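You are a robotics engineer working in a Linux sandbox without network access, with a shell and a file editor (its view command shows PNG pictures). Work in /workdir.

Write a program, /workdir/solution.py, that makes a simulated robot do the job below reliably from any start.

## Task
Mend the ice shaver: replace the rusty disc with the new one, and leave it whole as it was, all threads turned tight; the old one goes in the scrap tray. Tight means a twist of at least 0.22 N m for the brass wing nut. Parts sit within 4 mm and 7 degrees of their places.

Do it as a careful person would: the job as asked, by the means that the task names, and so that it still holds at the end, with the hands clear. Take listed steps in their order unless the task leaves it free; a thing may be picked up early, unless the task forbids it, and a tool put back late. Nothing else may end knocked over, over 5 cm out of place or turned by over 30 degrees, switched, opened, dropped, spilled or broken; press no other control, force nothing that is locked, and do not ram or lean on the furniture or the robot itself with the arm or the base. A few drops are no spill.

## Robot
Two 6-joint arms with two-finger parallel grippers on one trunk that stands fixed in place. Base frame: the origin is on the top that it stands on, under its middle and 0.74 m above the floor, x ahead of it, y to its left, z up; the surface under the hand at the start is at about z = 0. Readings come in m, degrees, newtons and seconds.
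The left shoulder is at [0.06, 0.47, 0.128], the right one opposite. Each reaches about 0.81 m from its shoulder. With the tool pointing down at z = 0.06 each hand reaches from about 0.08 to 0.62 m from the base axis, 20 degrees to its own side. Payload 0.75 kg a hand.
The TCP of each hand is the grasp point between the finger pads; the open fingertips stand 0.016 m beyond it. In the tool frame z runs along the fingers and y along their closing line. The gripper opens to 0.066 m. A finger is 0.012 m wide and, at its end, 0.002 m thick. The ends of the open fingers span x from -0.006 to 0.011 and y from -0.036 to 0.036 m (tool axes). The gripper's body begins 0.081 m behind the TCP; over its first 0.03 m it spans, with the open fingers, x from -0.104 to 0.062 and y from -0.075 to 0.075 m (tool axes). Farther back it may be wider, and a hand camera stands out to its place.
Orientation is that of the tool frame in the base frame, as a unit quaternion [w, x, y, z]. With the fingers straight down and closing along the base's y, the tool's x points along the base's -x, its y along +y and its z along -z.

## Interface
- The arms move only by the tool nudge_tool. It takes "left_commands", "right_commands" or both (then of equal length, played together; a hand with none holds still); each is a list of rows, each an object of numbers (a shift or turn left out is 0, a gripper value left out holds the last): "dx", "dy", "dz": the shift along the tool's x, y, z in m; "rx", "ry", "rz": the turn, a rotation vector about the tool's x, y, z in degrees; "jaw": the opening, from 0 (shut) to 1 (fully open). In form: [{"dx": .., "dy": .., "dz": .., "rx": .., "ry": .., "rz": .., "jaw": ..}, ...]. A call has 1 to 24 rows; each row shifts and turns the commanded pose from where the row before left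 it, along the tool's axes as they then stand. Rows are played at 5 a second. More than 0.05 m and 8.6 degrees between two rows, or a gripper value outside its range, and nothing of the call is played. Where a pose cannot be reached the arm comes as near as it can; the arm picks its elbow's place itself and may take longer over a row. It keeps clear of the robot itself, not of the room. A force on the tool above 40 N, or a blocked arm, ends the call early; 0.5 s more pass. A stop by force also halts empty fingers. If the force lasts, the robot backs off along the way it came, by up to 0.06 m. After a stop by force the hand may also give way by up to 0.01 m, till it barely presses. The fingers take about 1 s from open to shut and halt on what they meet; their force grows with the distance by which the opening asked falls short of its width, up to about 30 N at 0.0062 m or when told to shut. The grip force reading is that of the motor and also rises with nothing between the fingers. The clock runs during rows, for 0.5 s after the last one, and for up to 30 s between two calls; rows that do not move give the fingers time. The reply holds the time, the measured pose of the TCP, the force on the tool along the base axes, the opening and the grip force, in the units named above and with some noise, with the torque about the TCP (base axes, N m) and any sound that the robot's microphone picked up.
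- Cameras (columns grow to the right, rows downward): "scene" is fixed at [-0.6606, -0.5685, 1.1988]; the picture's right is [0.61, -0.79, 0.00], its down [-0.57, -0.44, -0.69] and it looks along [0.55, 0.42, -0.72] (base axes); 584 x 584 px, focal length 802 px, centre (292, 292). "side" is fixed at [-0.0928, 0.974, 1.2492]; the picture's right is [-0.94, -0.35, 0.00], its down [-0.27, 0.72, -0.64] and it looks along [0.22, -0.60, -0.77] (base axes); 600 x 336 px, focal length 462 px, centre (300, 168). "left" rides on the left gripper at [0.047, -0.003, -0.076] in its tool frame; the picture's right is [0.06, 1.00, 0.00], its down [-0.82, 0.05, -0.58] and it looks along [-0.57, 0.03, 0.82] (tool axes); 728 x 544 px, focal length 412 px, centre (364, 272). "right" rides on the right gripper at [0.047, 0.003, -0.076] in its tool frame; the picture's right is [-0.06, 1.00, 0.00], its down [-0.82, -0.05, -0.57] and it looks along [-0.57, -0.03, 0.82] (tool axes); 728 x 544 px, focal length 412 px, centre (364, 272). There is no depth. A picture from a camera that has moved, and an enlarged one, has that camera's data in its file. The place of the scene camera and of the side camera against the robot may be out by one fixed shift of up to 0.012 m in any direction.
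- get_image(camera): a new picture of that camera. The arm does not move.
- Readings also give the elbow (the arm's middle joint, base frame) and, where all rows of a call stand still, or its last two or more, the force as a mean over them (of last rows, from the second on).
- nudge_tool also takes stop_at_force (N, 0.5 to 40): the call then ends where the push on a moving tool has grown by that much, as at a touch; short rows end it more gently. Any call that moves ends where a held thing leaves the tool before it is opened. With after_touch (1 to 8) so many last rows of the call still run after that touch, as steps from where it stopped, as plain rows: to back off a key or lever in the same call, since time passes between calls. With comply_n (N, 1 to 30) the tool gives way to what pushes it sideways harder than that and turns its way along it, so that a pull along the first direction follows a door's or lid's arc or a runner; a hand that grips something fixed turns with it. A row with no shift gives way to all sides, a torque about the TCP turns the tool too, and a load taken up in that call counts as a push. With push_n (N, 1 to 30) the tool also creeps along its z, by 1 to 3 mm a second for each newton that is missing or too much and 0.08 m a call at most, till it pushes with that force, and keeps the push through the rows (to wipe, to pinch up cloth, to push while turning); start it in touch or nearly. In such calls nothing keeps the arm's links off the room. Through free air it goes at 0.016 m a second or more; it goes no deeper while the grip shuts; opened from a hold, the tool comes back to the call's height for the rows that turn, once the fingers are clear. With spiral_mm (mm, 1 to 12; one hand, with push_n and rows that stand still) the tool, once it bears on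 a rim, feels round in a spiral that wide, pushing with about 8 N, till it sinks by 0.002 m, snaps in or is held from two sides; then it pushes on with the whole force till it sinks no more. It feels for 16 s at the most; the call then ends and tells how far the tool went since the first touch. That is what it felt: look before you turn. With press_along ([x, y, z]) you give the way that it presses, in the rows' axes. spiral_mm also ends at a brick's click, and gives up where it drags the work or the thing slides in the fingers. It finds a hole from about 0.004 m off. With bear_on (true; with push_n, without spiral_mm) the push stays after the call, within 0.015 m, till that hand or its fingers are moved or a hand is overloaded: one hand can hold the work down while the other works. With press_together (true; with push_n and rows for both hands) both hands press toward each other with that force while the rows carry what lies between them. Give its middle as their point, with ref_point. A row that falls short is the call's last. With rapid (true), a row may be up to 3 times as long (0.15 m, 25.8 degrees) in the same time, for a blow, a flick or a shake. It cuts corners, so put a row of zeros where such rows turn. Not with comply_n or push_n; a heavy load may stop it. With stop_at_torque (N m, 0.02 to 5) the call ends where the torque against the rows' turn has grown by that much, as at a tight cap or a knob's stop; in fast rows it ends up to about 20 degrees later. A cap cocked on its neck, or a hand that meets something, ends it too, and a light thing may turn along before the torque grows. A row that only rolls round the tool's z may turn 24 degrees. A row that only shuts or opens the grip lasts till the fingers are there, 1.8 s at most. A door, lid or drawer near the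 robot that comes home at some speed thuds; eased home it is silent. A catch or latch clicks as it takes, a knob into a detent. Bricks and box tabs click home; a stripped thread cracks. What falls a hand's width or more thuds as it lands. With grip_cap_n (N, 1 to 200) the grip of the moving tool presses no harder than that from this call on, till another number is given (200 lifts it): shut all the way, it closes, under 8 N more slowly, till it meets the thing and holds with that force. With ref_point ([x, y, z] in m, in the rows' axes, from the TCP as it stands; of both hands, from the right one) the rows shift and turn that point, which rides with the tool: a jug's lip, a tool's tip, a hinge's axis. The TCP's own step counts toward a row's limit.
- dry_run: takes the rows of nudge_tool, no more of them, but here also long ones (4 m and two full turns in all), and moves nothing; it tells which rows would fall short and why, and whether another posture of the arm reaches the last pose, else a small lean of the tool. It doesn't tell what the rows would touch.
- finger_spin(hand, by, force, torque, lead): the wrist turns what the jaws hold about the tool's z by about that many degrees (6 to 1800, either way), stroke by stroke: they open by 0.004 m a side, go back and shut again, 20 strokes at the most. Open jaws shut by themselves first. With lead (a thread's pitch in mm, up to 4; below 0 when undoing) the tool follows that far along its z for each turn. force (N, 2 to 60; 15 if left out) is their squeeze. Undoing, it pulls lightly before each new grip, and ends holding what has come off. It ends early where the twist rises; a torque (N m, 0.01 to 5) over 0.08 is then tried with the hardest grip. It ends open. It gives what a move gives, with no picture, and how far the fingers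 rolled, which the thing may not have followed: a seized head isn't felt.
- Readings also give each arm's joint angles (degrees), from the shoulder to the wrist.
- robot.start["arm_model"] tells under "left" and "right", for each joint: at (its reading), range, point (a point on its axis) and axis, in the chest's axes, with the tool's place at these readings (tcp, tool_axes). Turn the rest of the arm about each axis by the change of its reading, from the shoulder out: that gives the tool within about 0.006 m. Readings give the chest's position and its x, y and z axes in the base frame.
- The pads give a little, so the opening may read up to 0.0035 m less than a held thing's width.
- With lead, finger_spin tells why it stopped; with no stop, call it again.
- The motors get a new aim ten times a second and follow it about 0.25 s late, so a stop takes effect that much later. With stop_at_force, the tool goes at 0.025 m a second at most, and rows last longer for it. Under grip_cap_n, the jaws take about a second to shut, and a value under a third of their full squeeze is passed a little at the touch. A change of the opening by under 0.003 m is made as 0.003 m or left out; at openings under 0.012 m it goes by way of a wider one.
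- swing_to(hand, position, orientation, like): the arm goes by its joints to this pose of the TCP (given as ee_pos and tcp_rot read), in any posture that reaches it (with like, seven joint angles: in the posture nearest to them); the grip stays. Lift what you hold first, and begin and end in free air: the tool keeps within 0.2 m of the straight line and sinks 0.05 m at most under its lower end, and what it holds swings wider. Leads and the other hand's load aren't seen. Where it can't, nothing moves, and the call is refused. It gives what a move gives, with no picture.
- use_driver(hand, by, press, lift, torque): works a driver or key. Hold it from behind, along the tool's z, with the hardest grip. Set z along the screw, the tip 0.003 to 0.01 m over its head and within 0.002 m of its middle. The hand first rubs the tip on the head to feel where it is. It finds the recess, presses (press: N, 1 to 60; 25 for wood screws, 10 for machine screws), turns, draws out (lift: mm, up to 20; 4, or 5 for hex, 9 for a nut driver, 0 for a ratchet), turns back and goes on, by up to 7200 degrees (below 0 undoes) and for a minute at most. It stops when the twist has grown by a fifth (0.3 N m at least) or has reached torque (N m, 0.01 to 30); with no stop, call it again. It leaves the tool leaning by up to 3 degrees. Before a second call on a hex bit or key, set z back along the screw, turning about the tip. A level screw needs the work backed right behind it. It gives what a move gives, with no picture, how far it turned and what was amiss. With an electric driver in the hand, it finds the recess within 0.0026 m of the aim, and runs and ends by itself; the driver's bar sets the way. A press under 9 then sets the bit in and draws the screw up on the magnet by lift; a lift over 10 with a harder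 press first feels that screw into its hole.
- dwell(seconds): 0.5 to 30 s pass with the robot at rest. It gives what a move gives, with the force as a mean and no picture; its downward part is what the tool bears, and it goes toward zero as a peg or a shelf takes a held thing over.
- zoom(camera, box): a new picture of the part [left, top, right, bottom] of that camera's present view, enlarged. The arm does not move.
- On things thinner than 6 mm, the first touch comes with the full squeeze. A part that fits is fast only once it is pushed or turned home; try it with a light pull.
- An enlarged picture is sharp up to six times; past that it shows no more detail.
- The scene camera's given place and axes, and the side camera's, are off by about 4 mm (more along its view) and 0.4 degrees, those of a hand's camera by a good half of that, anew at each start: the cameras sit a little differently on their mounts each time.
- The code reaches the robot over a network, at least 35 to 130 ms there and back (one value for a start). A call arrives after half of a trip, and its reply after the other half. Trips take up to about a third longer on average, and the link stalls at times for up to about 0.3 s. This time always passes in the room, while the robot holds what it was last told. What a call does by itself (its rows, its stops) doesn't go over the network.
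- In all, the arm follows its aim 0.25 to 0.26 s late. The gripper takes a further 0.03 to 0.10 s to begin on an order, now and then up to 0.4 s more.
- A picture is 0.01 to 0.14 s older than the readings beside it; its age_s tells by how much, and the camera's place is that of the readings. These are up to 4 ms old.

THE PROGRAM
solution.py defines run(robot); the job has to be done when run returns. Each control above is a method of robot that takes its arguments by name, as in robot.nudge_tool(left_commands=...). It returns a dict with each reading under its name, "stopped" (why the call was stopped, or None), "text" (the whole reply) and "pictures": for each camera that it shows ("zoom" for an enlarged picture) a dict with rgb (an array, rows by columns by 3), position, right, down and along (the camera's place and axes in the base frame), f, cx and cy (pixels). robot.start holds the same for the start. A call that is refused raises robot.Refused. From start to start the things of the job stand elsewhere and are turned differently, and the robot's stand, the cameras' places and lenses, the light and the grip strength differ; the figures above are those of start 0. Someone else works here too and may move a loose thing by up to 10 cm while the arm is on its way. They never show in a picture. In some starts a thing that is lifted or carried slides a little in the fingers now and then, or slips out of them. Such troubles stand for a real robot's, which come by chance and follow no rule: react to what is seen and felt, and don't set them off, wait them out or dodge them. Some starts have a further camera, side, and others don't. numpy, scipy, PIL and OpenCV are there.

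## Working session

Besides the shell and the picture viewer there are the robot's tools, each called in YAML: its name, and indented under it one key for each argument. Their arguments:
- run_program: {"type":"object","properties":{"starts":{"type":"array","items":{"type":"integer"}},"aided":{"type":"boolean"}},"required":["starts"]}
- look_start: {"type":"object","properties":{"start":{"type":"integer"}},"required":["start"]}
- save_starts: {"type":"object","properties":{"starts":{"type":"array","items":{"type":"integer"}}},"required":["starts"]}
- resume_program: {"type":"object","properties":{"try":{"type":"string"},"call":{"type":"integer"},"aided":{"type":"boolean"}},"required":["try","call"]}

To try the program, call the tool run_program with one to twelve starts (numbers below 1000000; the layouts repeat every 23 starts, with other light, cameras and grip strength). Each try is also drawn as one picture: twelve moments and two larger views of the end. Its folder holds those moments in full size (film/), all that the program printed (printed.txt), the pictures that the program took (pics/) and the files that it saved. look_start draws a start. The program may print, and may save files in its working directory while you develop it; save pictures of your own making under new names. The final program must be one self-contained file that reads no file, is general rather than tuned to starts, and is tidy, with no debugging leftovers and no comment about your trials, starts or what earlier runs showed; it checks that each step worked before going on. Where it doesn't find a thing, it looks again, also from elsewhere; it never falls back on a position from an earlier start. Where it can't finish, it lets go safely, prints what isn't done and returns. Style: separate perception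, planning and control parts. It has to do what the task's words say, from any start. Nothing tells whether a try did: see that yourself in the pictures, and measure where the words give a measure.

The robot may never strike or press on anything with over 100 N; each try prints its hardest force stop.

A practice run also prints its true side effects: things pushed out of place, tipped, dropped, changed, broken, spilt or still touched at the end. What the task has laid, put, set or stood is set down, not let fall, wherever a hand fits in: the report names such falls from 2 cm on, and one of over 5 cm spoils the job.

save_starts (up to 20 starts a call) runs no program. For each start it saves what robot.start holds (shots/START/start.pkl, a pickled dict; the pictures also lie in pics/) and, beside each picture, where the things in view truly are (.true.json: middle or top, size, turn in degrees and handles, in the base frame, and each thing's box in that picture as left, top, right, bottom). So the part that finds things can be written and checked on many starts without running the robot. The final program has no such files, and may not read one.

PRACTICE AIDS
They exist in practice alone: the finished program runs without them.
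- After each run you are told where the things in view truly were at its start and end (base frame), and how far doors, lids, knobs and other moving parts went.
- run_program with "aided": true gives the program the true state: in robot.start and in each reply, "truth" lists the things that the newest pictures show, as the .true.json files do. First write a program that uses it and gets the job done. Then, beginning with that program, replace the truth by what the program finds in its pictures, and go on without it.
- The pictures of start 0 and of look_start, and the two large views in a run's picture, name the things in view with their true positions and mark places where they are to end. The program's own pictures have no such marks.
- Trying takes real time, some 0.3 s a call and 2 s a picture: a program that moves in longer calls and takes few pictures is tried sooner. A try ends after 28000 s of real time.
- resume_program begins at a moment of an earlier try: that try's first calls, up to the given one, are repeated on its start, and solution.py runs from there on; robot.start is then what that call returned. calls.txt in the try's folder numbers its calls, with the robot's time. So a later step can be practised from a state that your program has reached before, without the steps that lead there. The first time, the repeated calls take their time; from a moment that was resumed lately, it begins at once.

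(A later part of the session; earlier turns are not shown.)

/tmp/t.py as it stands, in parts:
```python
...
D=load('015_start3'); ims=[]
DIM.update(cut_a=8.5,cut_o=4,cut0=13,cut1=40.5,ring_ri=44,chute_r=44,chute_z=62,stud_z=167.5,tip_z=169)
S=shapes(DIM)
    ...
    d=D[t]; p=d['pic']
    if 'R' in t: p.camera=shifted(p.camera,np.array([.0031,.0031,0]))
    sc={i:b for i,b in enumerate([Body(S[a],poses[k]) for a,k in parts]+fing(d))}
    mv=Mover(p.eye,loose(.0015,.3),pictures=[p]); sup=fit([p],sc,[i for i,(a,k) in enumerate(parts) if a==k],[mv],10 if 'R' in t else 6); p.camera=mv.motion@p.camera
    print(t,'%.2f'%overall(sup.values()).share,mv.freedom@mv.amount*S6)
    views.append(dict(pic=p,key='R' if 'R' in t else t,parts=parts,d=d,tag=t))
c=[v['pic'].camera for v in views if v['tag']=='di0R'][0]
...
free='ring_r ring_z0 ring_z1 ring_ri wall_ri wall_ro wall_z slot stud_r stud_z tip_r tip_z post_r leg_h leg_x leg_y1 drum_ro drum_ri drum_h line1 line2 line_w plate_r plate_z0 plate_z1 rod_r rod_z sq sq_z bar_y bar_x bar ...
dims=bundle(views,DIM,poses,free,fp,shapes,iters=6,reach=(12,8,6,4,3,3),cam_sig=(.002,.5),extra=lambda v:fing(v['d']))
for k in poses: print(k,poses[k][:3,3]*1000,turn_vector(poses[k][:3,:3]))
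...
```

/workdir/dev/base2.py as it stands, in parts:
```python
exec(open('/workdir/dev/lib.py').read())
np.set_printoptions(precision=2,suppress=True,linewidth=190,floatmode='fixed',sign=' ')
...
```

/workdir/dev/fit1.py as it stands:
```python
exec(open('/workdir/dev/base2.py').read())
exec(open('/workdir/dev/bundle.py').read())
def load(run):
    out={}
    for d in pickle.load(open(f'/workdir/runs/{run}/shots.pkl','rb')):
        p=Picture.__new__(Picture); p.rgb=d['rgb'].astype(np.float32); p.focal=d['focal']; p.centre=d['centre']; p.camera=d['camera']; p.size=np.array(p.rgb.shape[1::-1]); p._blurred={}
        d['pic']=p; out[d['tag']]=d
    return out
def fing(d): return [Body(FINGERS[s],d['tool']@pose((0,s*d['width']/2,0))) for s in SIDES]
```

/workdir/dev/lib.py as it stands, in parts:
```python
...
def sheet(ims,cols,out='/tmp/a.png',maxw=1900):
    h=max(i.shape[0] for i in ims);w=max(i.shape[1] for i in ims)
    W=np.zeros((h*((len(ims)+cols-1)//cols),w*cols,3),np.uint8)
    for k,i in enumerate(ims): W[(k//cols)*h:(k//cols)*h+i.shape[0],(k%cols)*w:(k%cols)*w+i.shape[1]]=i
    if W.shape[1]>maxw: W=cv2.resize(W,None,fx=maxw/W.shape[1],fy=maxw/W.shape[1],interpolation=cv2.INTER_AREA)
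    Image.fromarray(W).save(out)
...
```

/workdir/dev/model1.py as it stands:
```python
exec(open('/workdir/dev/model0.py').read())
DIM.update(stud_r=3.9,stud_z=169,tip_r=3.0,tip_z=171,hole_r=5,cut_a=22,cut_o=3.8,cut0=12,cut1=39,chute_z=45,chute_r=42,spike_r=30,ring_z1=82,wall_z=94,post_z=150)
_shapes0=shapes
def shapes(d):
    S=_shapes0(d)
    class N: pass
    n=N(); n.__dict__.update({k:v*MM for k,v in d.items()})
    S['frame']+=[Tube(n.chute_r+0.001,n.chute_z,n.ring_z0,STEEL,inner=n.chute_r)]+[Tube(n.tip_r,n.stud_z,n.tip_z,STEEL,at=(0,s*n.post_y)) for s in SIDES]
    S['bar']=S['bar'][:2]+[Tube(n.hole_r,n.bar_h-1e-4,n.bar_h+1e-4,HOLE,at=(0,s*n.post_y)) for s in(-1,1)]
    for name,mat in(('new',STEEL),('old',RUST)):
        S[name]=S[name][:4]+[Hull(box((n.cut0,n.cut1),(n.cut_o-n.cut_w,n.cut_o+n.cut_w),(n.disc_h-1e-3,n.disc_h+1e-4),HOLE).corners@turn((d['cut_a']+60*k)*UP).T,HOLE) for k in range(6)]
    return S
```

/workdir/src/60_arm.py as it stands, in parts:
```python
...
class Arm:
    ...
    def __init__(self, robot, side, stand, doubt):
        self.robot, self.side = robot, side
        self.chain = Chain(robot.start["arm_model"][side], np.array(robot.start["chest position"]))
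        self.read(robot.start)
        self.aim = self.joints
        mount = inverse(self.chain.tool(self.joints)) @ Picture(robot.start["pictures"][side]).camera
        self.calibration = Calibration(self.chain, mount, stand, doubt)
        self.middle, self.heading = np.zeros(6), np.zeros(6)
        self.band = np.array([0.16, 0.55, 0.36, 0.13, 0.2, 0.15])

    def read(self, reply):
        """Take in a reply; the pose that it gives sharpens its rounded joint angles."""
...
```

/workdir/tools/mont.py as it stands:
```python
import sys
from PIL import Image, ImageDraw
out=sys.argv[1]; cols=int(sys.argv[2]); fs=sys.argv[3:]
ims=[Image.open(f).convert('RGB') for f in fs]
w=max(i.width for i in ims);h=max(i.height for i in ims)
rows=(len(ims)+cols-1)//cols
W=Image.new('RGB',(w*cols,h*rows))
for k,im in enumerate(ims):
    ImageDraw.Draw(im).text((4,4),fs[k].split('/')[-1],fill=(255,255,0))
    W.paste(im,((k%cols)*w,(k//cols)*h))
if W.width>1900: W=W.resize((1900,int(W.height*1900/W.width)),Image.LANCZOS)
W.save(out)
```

View /tmp/a.png

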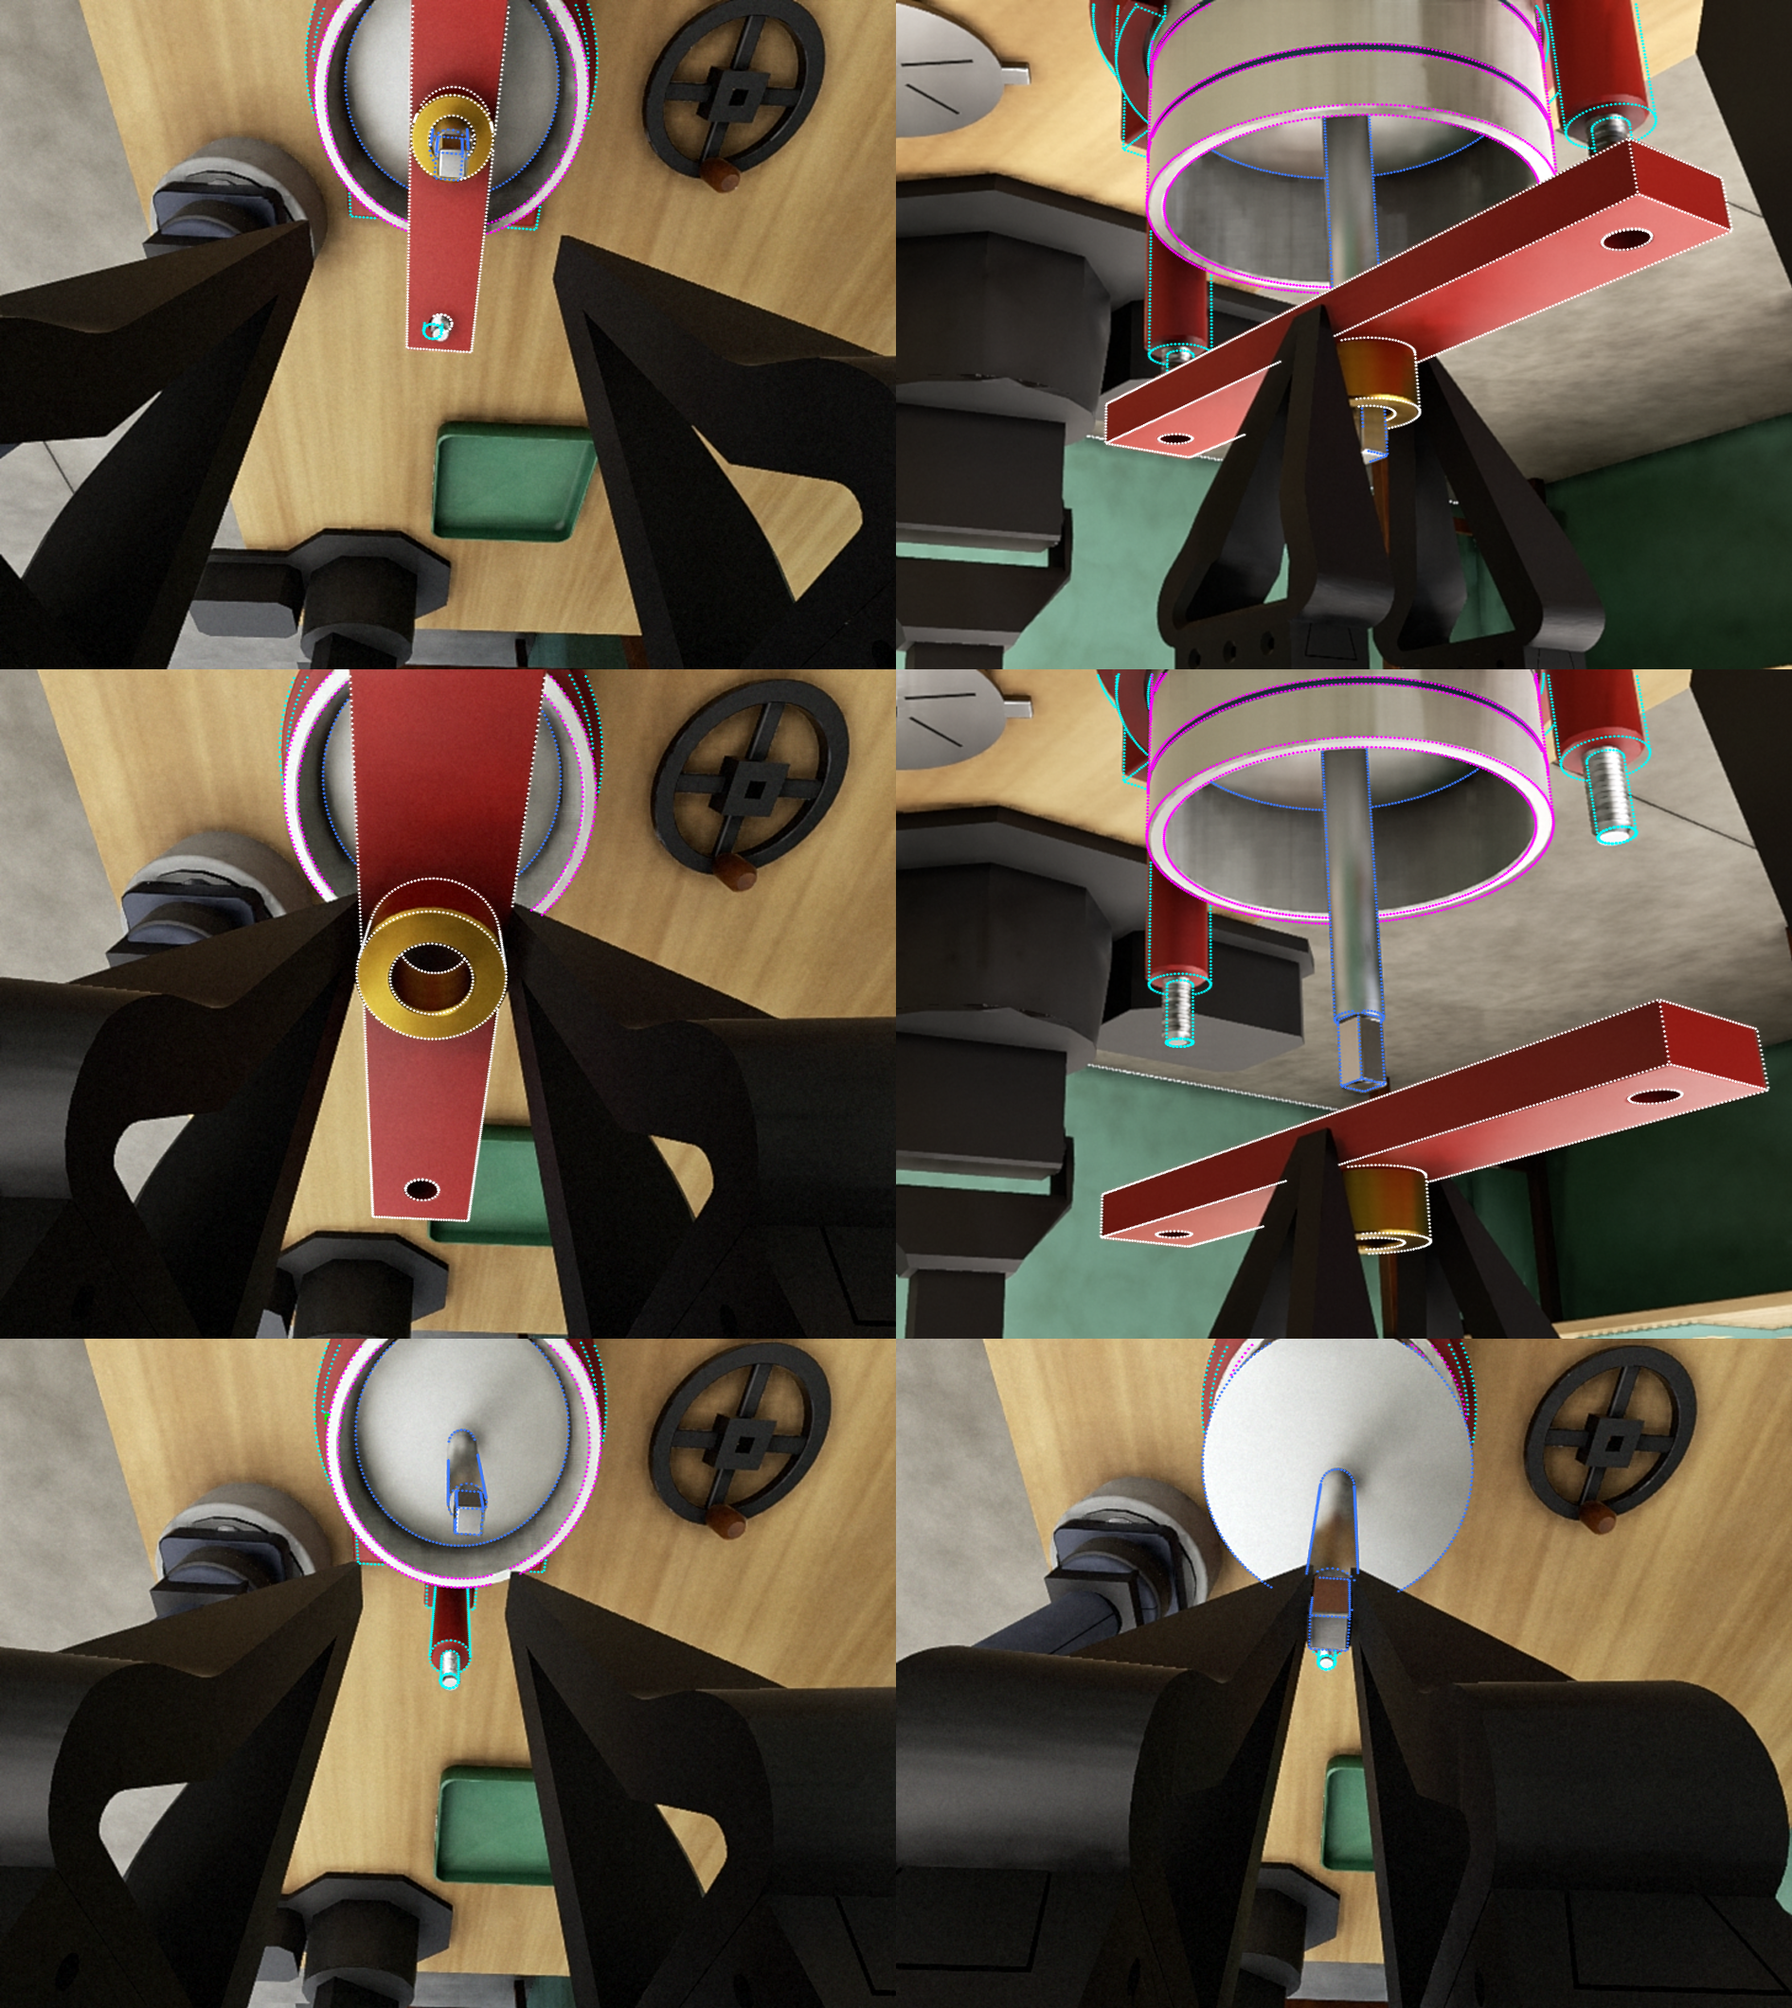

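```bash
cd /workdir; sed -i "s/key='R' if 'R' in t else t/key=t/; s/^    if 'R' in t: p.camera=shifted(p.camera,np.array(\[.0031,.0031,0\]))/    if 'R' in t: p.camera=shifted(p.camera,np.array([.0022,.0022,0]))/; s/10 if 'R' in t else 6/16 if 'R' in t else 6/; s/cut_a=8.5,cut_o=4,cut0=13,cut1=40.5/cut_a=9.3,cut_o=3.7,cut0=13,cut1=41/; s/ cut_w / /; s/reach=(12,8,6,4,3,3)/reach=(6,4,4,3,3)/; s/iters=6/iters=5/" /tmp/t.py; time python3 /tmp/t.py
```

```text
bar0 0.87 [-0.07 -0.59  0.37  0.04  0.03  0.07]
bar0R 0.87 [-1.66 -0.94  0.54  0.15 -0.13  0.06]
bar1 0.74 [-0.79 -0.78 -0.10  0.14 -0.42 -0.13]
bar1R 0.86 [-1.11 -1.03  1.17  0.18 -0.22 -0.07]
bar2R 0.88 [-1.15 -0.42  0.31  0.26 -0.21 -0.03]
bar3 0.90 [-0.06 -0.12  0.33 -0.06  0.01 -0.00]
bar3R 0.84 [-0.49 -0.33  0.11  0.27 -0.13 -0.00]
sp0 0.92 [ 0.07  0.14  0.43 -0.03 -0.02 -0.02]
sp0R 0.84 [-0.31  0.35 -0.87  0.22 -0.14 -0.02]
sp1 0.89 [ 0.63  0.20  0.16 -0.21  0.13 -0.07]
sp2 0.96 [-0.01 -0.07 -0.18 -0.01 -0.02  0.09]
sp2R 0.89 [-0.08  0.02 -1.27  0.23 -0.11 -0.07]
dr0 0.75 [ 1.26  0.34  0.46  0.03  0.34  0.18]
dr1 0.66 [-0.36  0.02  0.88 -0.15 -0.17  0.01]
dr2 0.65 [ 0.49  0.87 -0.86 -0.56 -0.09 -0.77]
dr2R 0.73 [-0.47  0.70 -0.50 -0.07 -0.13 -0.18]
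di0 0.75 [-0.55 -0.45 -0.05  0.01 -0.11  0.12]
di0R 0.64 [ 0.84  1.00 -0.02 -0.10 -0.14  0.05]
di1 0.63 [-1.26 -0.61  0.23  0.16 -0.44  0.38]
di2 0.92 [ 0.12 -0.54  0.02 -0.03  0.03 -0.04]
di2R 0.67 [-0.71  1.05 -0.65 -0.07 -0.26 -0.11]
di3R 0.57 [-1.55  1.34 -0.64 -0.08 -0.42 -0.11]
0 support 0.8368899119238247
1 support 0.867848972290939
2 support 0.875524681740488
3 support 0.8784918021194628
4 support 0.8792453401271203
ring_r=66.12(0.05), ring_z0=70.18(0.06), ring_z1=80.82(0.05), ring_ri=44.07(0.07), wall_ri=51.96(0.04), wall_ro=60.05(0.04), wall_z=93.38(0.04), slot=18.10(0.12), stud_r=3.72(0.03), stud_z=166.06(0.10), tip_r=2.99(0.05), tip_z=168.67(0.07), post_r=8.79(0.02), leg_h=80.80(0.08), leg_x=13.27(0.07), leg_y1=89.70(0.08), drum_ro=50.10(0.04), drum_ri=45.86(0.04), drum_h=51.16(0.05), line1=14.65(0.07), line2=36.70(0.06), line_w=1.81(0.04), plate_r=44.57(0.06), plate_z0=8.89(0.20), plate_z1=12.61(0.11), rod_r=5.94(0.03), rod_z=92.75(0.13), sq=3.57(0.03), sq_z=108.39(0.10), bar_y=91.75(0.10), bar_x=13.92(0.03), bar_h=11.61(0.05), bush_r=12.48(0.04), bush_ri=7.28(0.06), bush_z=25.85(0.08), hole_r=4.76(0.07), disc_r=50.05(0.04), disc_h=3.39(0.05), tab_x=59.97(0.08), tab_w=5.66(0.06), dk_r=7.95(0.05), dk_h=16.42(0.13), cut0=12.84(0.12), cut1=41.00(0.10), cut_o=4.90(0.07), cut_a=9.35(0.15)
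frame [ 0.00  0.00  0.00] [ 0.00  0.00  0.00]
old [-0.28  0.11 82.00] [ 0.01  0.01  0.01]
drum [  0.08   0.10  85.99] [ 0.08 -0.01 -0.00]
spindle [  0.16   0.25  92.00] [ 0.11 -0.18  0.20]
bar [  0.50  -0.24 150.01] [ 0.09 -0.42  0.03]
bar2 [  0.16  -0.84 164.59] [ 0.15 -0.49 -0.44]
bar3 [  0.26  -0.50 209.78] [ 0.32  0.06 -0.38]
sp2 [  0.59  -1.10 163.26] [ 0.14 -0.26  0.21]
dr2 [   1.01    1.55  108.74] [ 0.17 -0.28  0.08]
di2 [  0.10  -0.71 111.85] [-0.10 -0.34  0.46]
real	0m37.542s
user	0m39.978s
sys	0m1.015s
```

View /tmp/b.png

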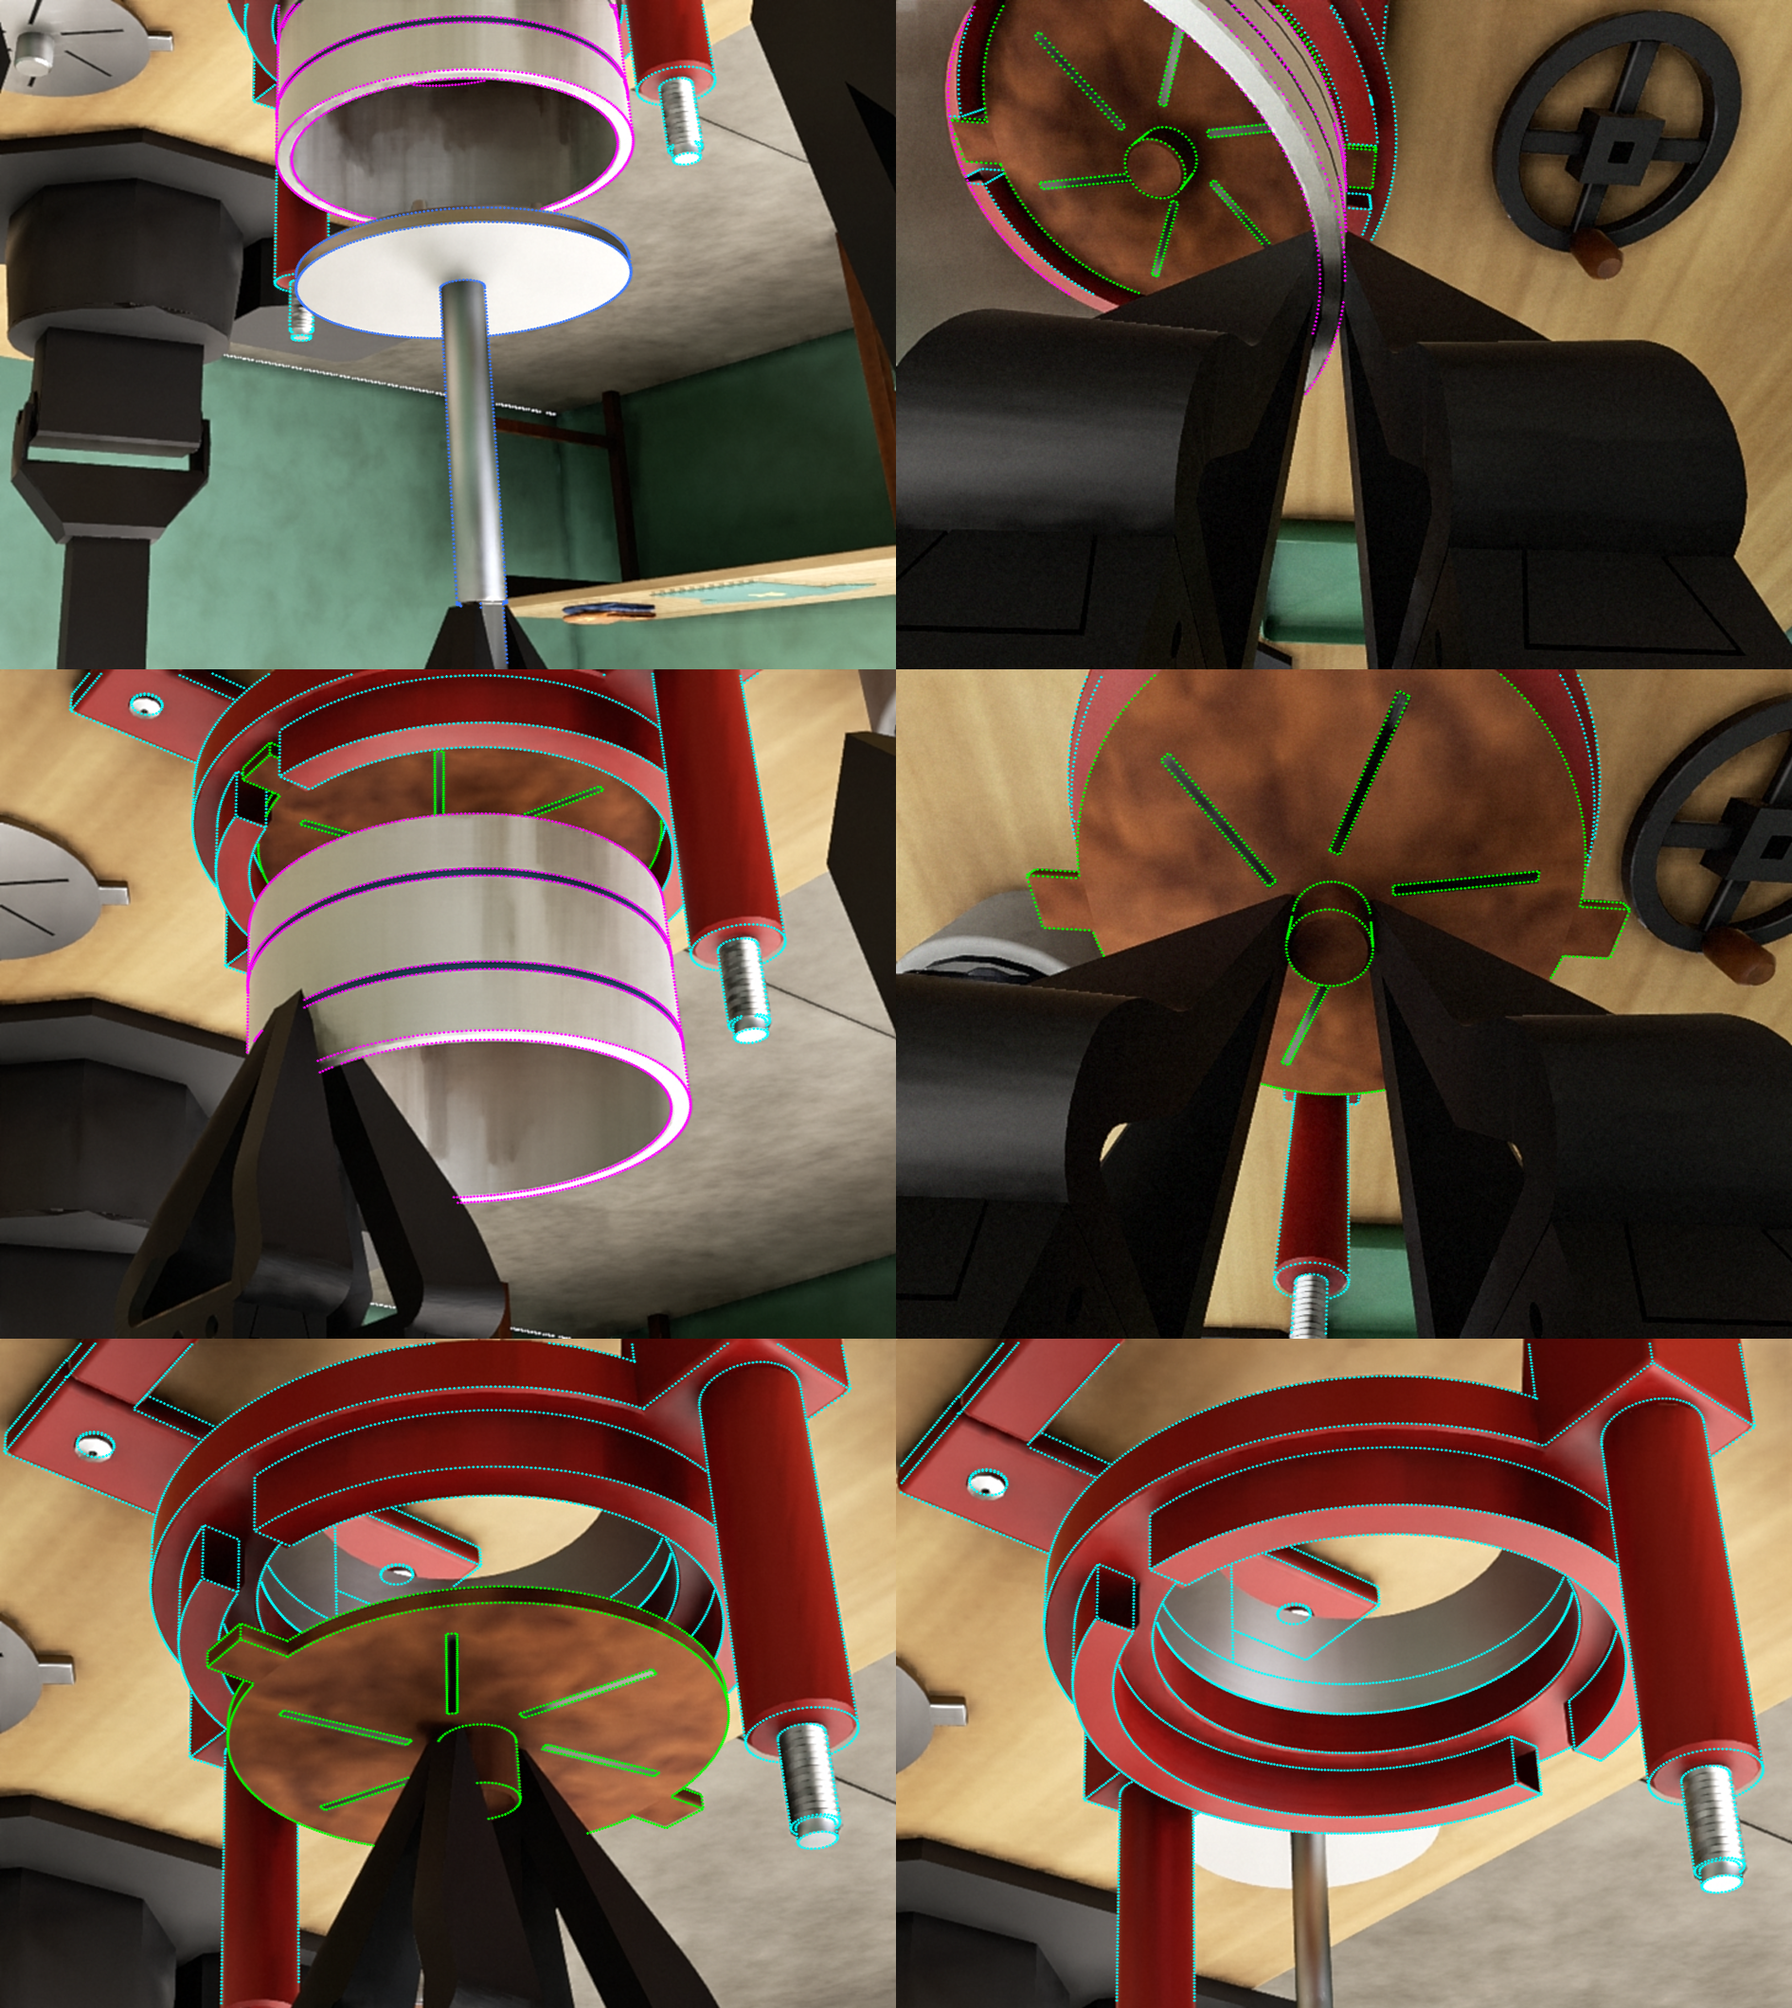

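```bash
cd /workdir; cat > /tmp/t.py <<'EOF'
exec(open('/workdir/dev/lib.py').read())
ims=[]
for s in range(23):
    T={}
    for f in glob.glob(f'shots/{s}/pics/*.true.json'):
        for t in json.load(open(f))['things']: T[t['name']]=t
    im=np.full((440,300,3),230,np.uint8)
    P=lambda x,y:(int((x+0.1)*400),int((0.8-y)*360*400/360*1.0))
    for n,t in T.items():
        if 'centre' not in t: continue
        c=t['centre']; a=np.radians(t['yaw']); R=np.array([[np.cos(a),-np.sin(a)],[np.sin(a),np.cos(a)]])
        pts=np.array([[sx*t['size'][0]/2,sy*t['size'][1]/2] for sx,sy in((1,1),(1,-1),(-1,-1),(-1,1))])@R.T+c[:2]
        cv2.polylines(im,[np.array([P(*p) for p in pts])],True,(200,0,0) if 'new' in n else (0,0,0))
    for r in(0.11,0.2,0.55): cv2.circle(im,P(0.06,0.47),int(r*400),(0,0,255))
    cv2.circle(im,P(0.06,-0.47),int(.55*400),(0,155,0))
    cv2.circle(im,P(0,0),20,(0,0,255)); cv2.putText(im,str(s),(5,20),0,0.7,(0,0,0),2); im[:,-1]=0; im[-1]=0
    ims.append(im)
    st=pickle.load(open(f'shots/{s}/start.pkl','rb'))
    print(s,np.array(st['pictures']['scene']['position']),round(st['pictures']['scene']['f']),st['pictures']['scene']['rgb'].shape,'side' in st['pictures'],st['left_ee_pos'],st['right_ee_pos'],round(st['pictures']['left']['f']),st['pictures']['left']['rgb'].shape,T['shaver leaflet']['size'])
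sheet(ims,6)
print(json.dumps(st['arm_model']['left']))
EOF
python3 /tmp/t.py; python3 tools/mont.py /tmp/m.png 4 $(for s in 0 1 2 5 6 7 8 11 13 17 20 22; do echo shots/$s/pics/000_scene.png; done)
```

```text
0 [-0.6606 -0.5685  1.1988] 802 (584, 584, 3) True [0.2762, 0.2213, 0.3357] [0.3006, -0.4704, 0.3247] 412 (544, 728, 3) [0.42, 0.193, 0.265]
1 [-0.5001 -0.4998  0.8899] 663 (584, 584, 3) True [0.2849, 0.3504, 0.3361] [0.3008, -0.4699, 0.325] 412 (544, 728, 3) [0.42, 0.193, 0.265]
2 [-0.3244 -0.487   1.0306] 697 (584, 584, 3) True [0.3355, 0.4465, 0.3357] [0.3006, -0.4693, 0.3249] 412 (544, 728, 3) [0.42, 0.193, 0.265]
3 [-0.1927 -0.4931  1.0366] 660 (584, 584, 3) True [0.3363, 0.4341, 0.3354] [0.3005, -0.4695, 0.3254] 412 (544, 728, 3) [0.42, 0.193, 0.265]
4 [-0.4239 -0.6031  0.8238] 505 (584, 584, 3) True [0.3126, 0.3393, 0.3357] [0.301, -0.4698, 0.3253] 412 (544, 728, 3) [0.42, 0.193, 0.265]
5 [-0.3677  0.8179  0.8671] 539 (584, 584, 3) True [0.3197, 0.3125, 0.3359] [0.3008, -0.4703, 0.3251] 412 (544, 728, 3) [0.42, 0.193, 0.265]
6 [-0.3824 -0.5111  0.9483] 670 (584, 584, 3) True [0.2654, 0.3996, 0.3884] [0.3008, -0.4693, 0.3253] 412 (544, 728, 3) [0.42, 0.193, 0.265]
7 [-0.3161  0.6439  0.9935] 559 (584, 584, 3) True [0.2674, 0.3221, 0.3356] [0.3008, -0.4696, 0.325] 412 (544, 728, 3) [0.42, 0.193, 0.265]
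8 [-0.5775 -0.7943  0.9999] 802 (584, 584, 3) True [0.268, 0.108, 0.3346] [0.2573, -0.1319, 0.3341] 412 (544, 728, 3) [0.42, 0.193, 0.265]
9 [-0.2476 -0.5297  1.0642] 716 (584, 584, 3) True [0.2604, 0.3283, 0.3782] [0.3006, -0.4699, 0.325] 412 (544, 728, 3) [0.42, 0.193, 0.265]
10 [-0.265  -0.4958  1.0274] 742 (584, 584, 3) True [0.3191, 0.3922, 0.3355] [0.3008, -0.4701, 0.3248] 412 (544, 728, 3) [0.42, 0.193, 0.265]
11 [-0.1931  0.5985  1.0634] 582 (584, 584, 3) True [0.2604, 0.3272, 0.3361] [0.3007, -0.4702, 0.3253] 412 (544, 728, 3) [0.42, 0.193, 0.265]
12 [-0.4562 -0.6803  1.2748] 788 (584, 584, 3) True [0.2726, 0.2267, 0.3358] [0.3006, -0.47, 0.325] 412 (544, 728, 3) [0.42, 0.193, 0.265]
13 [-0.2344 -0.5157  1.0299] 733 (584, 584, 3) True [0.2766, 0.2215, 0.3351] [0.3006, -0.4694, 0.325] 412 (544, 728, 3) [0.42, 0.193, 0.265]
14 [-0.6996  1.3011  1.1337] 802 (584, 584, 3) True [0.2995, 0.2926, 0.3355] [0.3006, -0.4698, 0.3251] 412 (544, 728, 3) [0.42, 0.193, 0.265]
15 [-0.3161 -0.5065  1.0192] 760 (584, 584, 3) True [0.277, 0.3512, 0.3359] [0.3006, -0.4703, 0.3251] 412 (544, 728, 3) [0.42, 0.193, 0.265]
16 [-0.3031  0.4942  1.0829] 504 (584, 584, 3) True [0.2839, 0.3079, 0.3358] [0.3007, -0.4699, 0.325] 412 (544, 728, 3) [0.42, 0.193, 0.265]
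17 [-0.7989  0.8327  0.8874] 716 (584, 584, 3) True [0.2839, 0.3078, 0.336] [0.3009, -0.4702, 0.3254] 412 (544, 728, 3) [0.42, 0.193, 0.265]
18 [-0.448  -0.542   0.8892] 752 (584, 584, 3) True [0.3028, 0.2894, 0.3357] [0.3006, -0.4699, 0.325] 412 (544, 728, 3) [0.42, 0.193, 0.265]
19 [-0.2271 -0.4826  1.0771] 725 (584, 584, 3) True [0.3088, 0.2826, 0.3353] [0.3005, -0.4702, 0.325] 412 (544, 728, 3) [0.42, 0.193, 0.265]
20 [-0.2783  0.7974  0.8411] 563 (584, 584, 3) True [0.3085, 0.1733, 0.3347] [0.2759, -0.0863, 0.3337] 412 (544, 728, 3) [0.42, 0.193, 0.265]
21 [-0.4756  1.1798  0.964 ] 802 (584, 584, 3) True [0.2657, 0.323, 0.3361] [0.3007, -0.4692, 0.3249] 412 (544, 728, 3) [0.42, 0.193, 0.265]
22 [-0.1952  0.5578  1.0575] 533 (584, 584, 3) True [0.2877, 0.2052, 0.3349] [0.3005, -0.47, 0.3251] 412 (544, 728, 3) [0.42, 0.193, 0.265]
{"at": [49.24, 2.53, 0.01, 66.04, 0.16, 112.24, 49.04], "range": [[-175.0, 175.0], [-104.0, 70.0], [0.0, 0.0], [2.0, 178.0], [-175.0, 175.0], [-105.0, 126.0], [-175.0, 175.0]], "point": [[0.06, 0.47, -0.048], [0.06, 0.47, 0.0], [0.06, 0.47, 0.0], [0.1075, 0.4149, 0.2971], [0.2291, 0.2739, 0.3701], [0.2899, 0.2034, 0.4067], [0.2887, 0.2043, 0.3019]], "axis": [[0.0, 0.0, -1.0], [0.7574, 0.653, 0.0], [0.0, 0.0, 0.0], [0.7574, 0.653, 0.0], [-0.6079, 0.7051, -0.3652], [0.758, 0.6522, -0.0025], [0.0112, -0.0092, 0.9999]], "slides": [false, false, false, false, false, false, false], "tcp": [0.2877, 0.2052, 0.2069], "tool_axes": [[-0.9999, 0.0036, 0.0105], [0.0037, 1.0, 0.0092], [-0.0104, 0.0092, -0.9999]]}
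```

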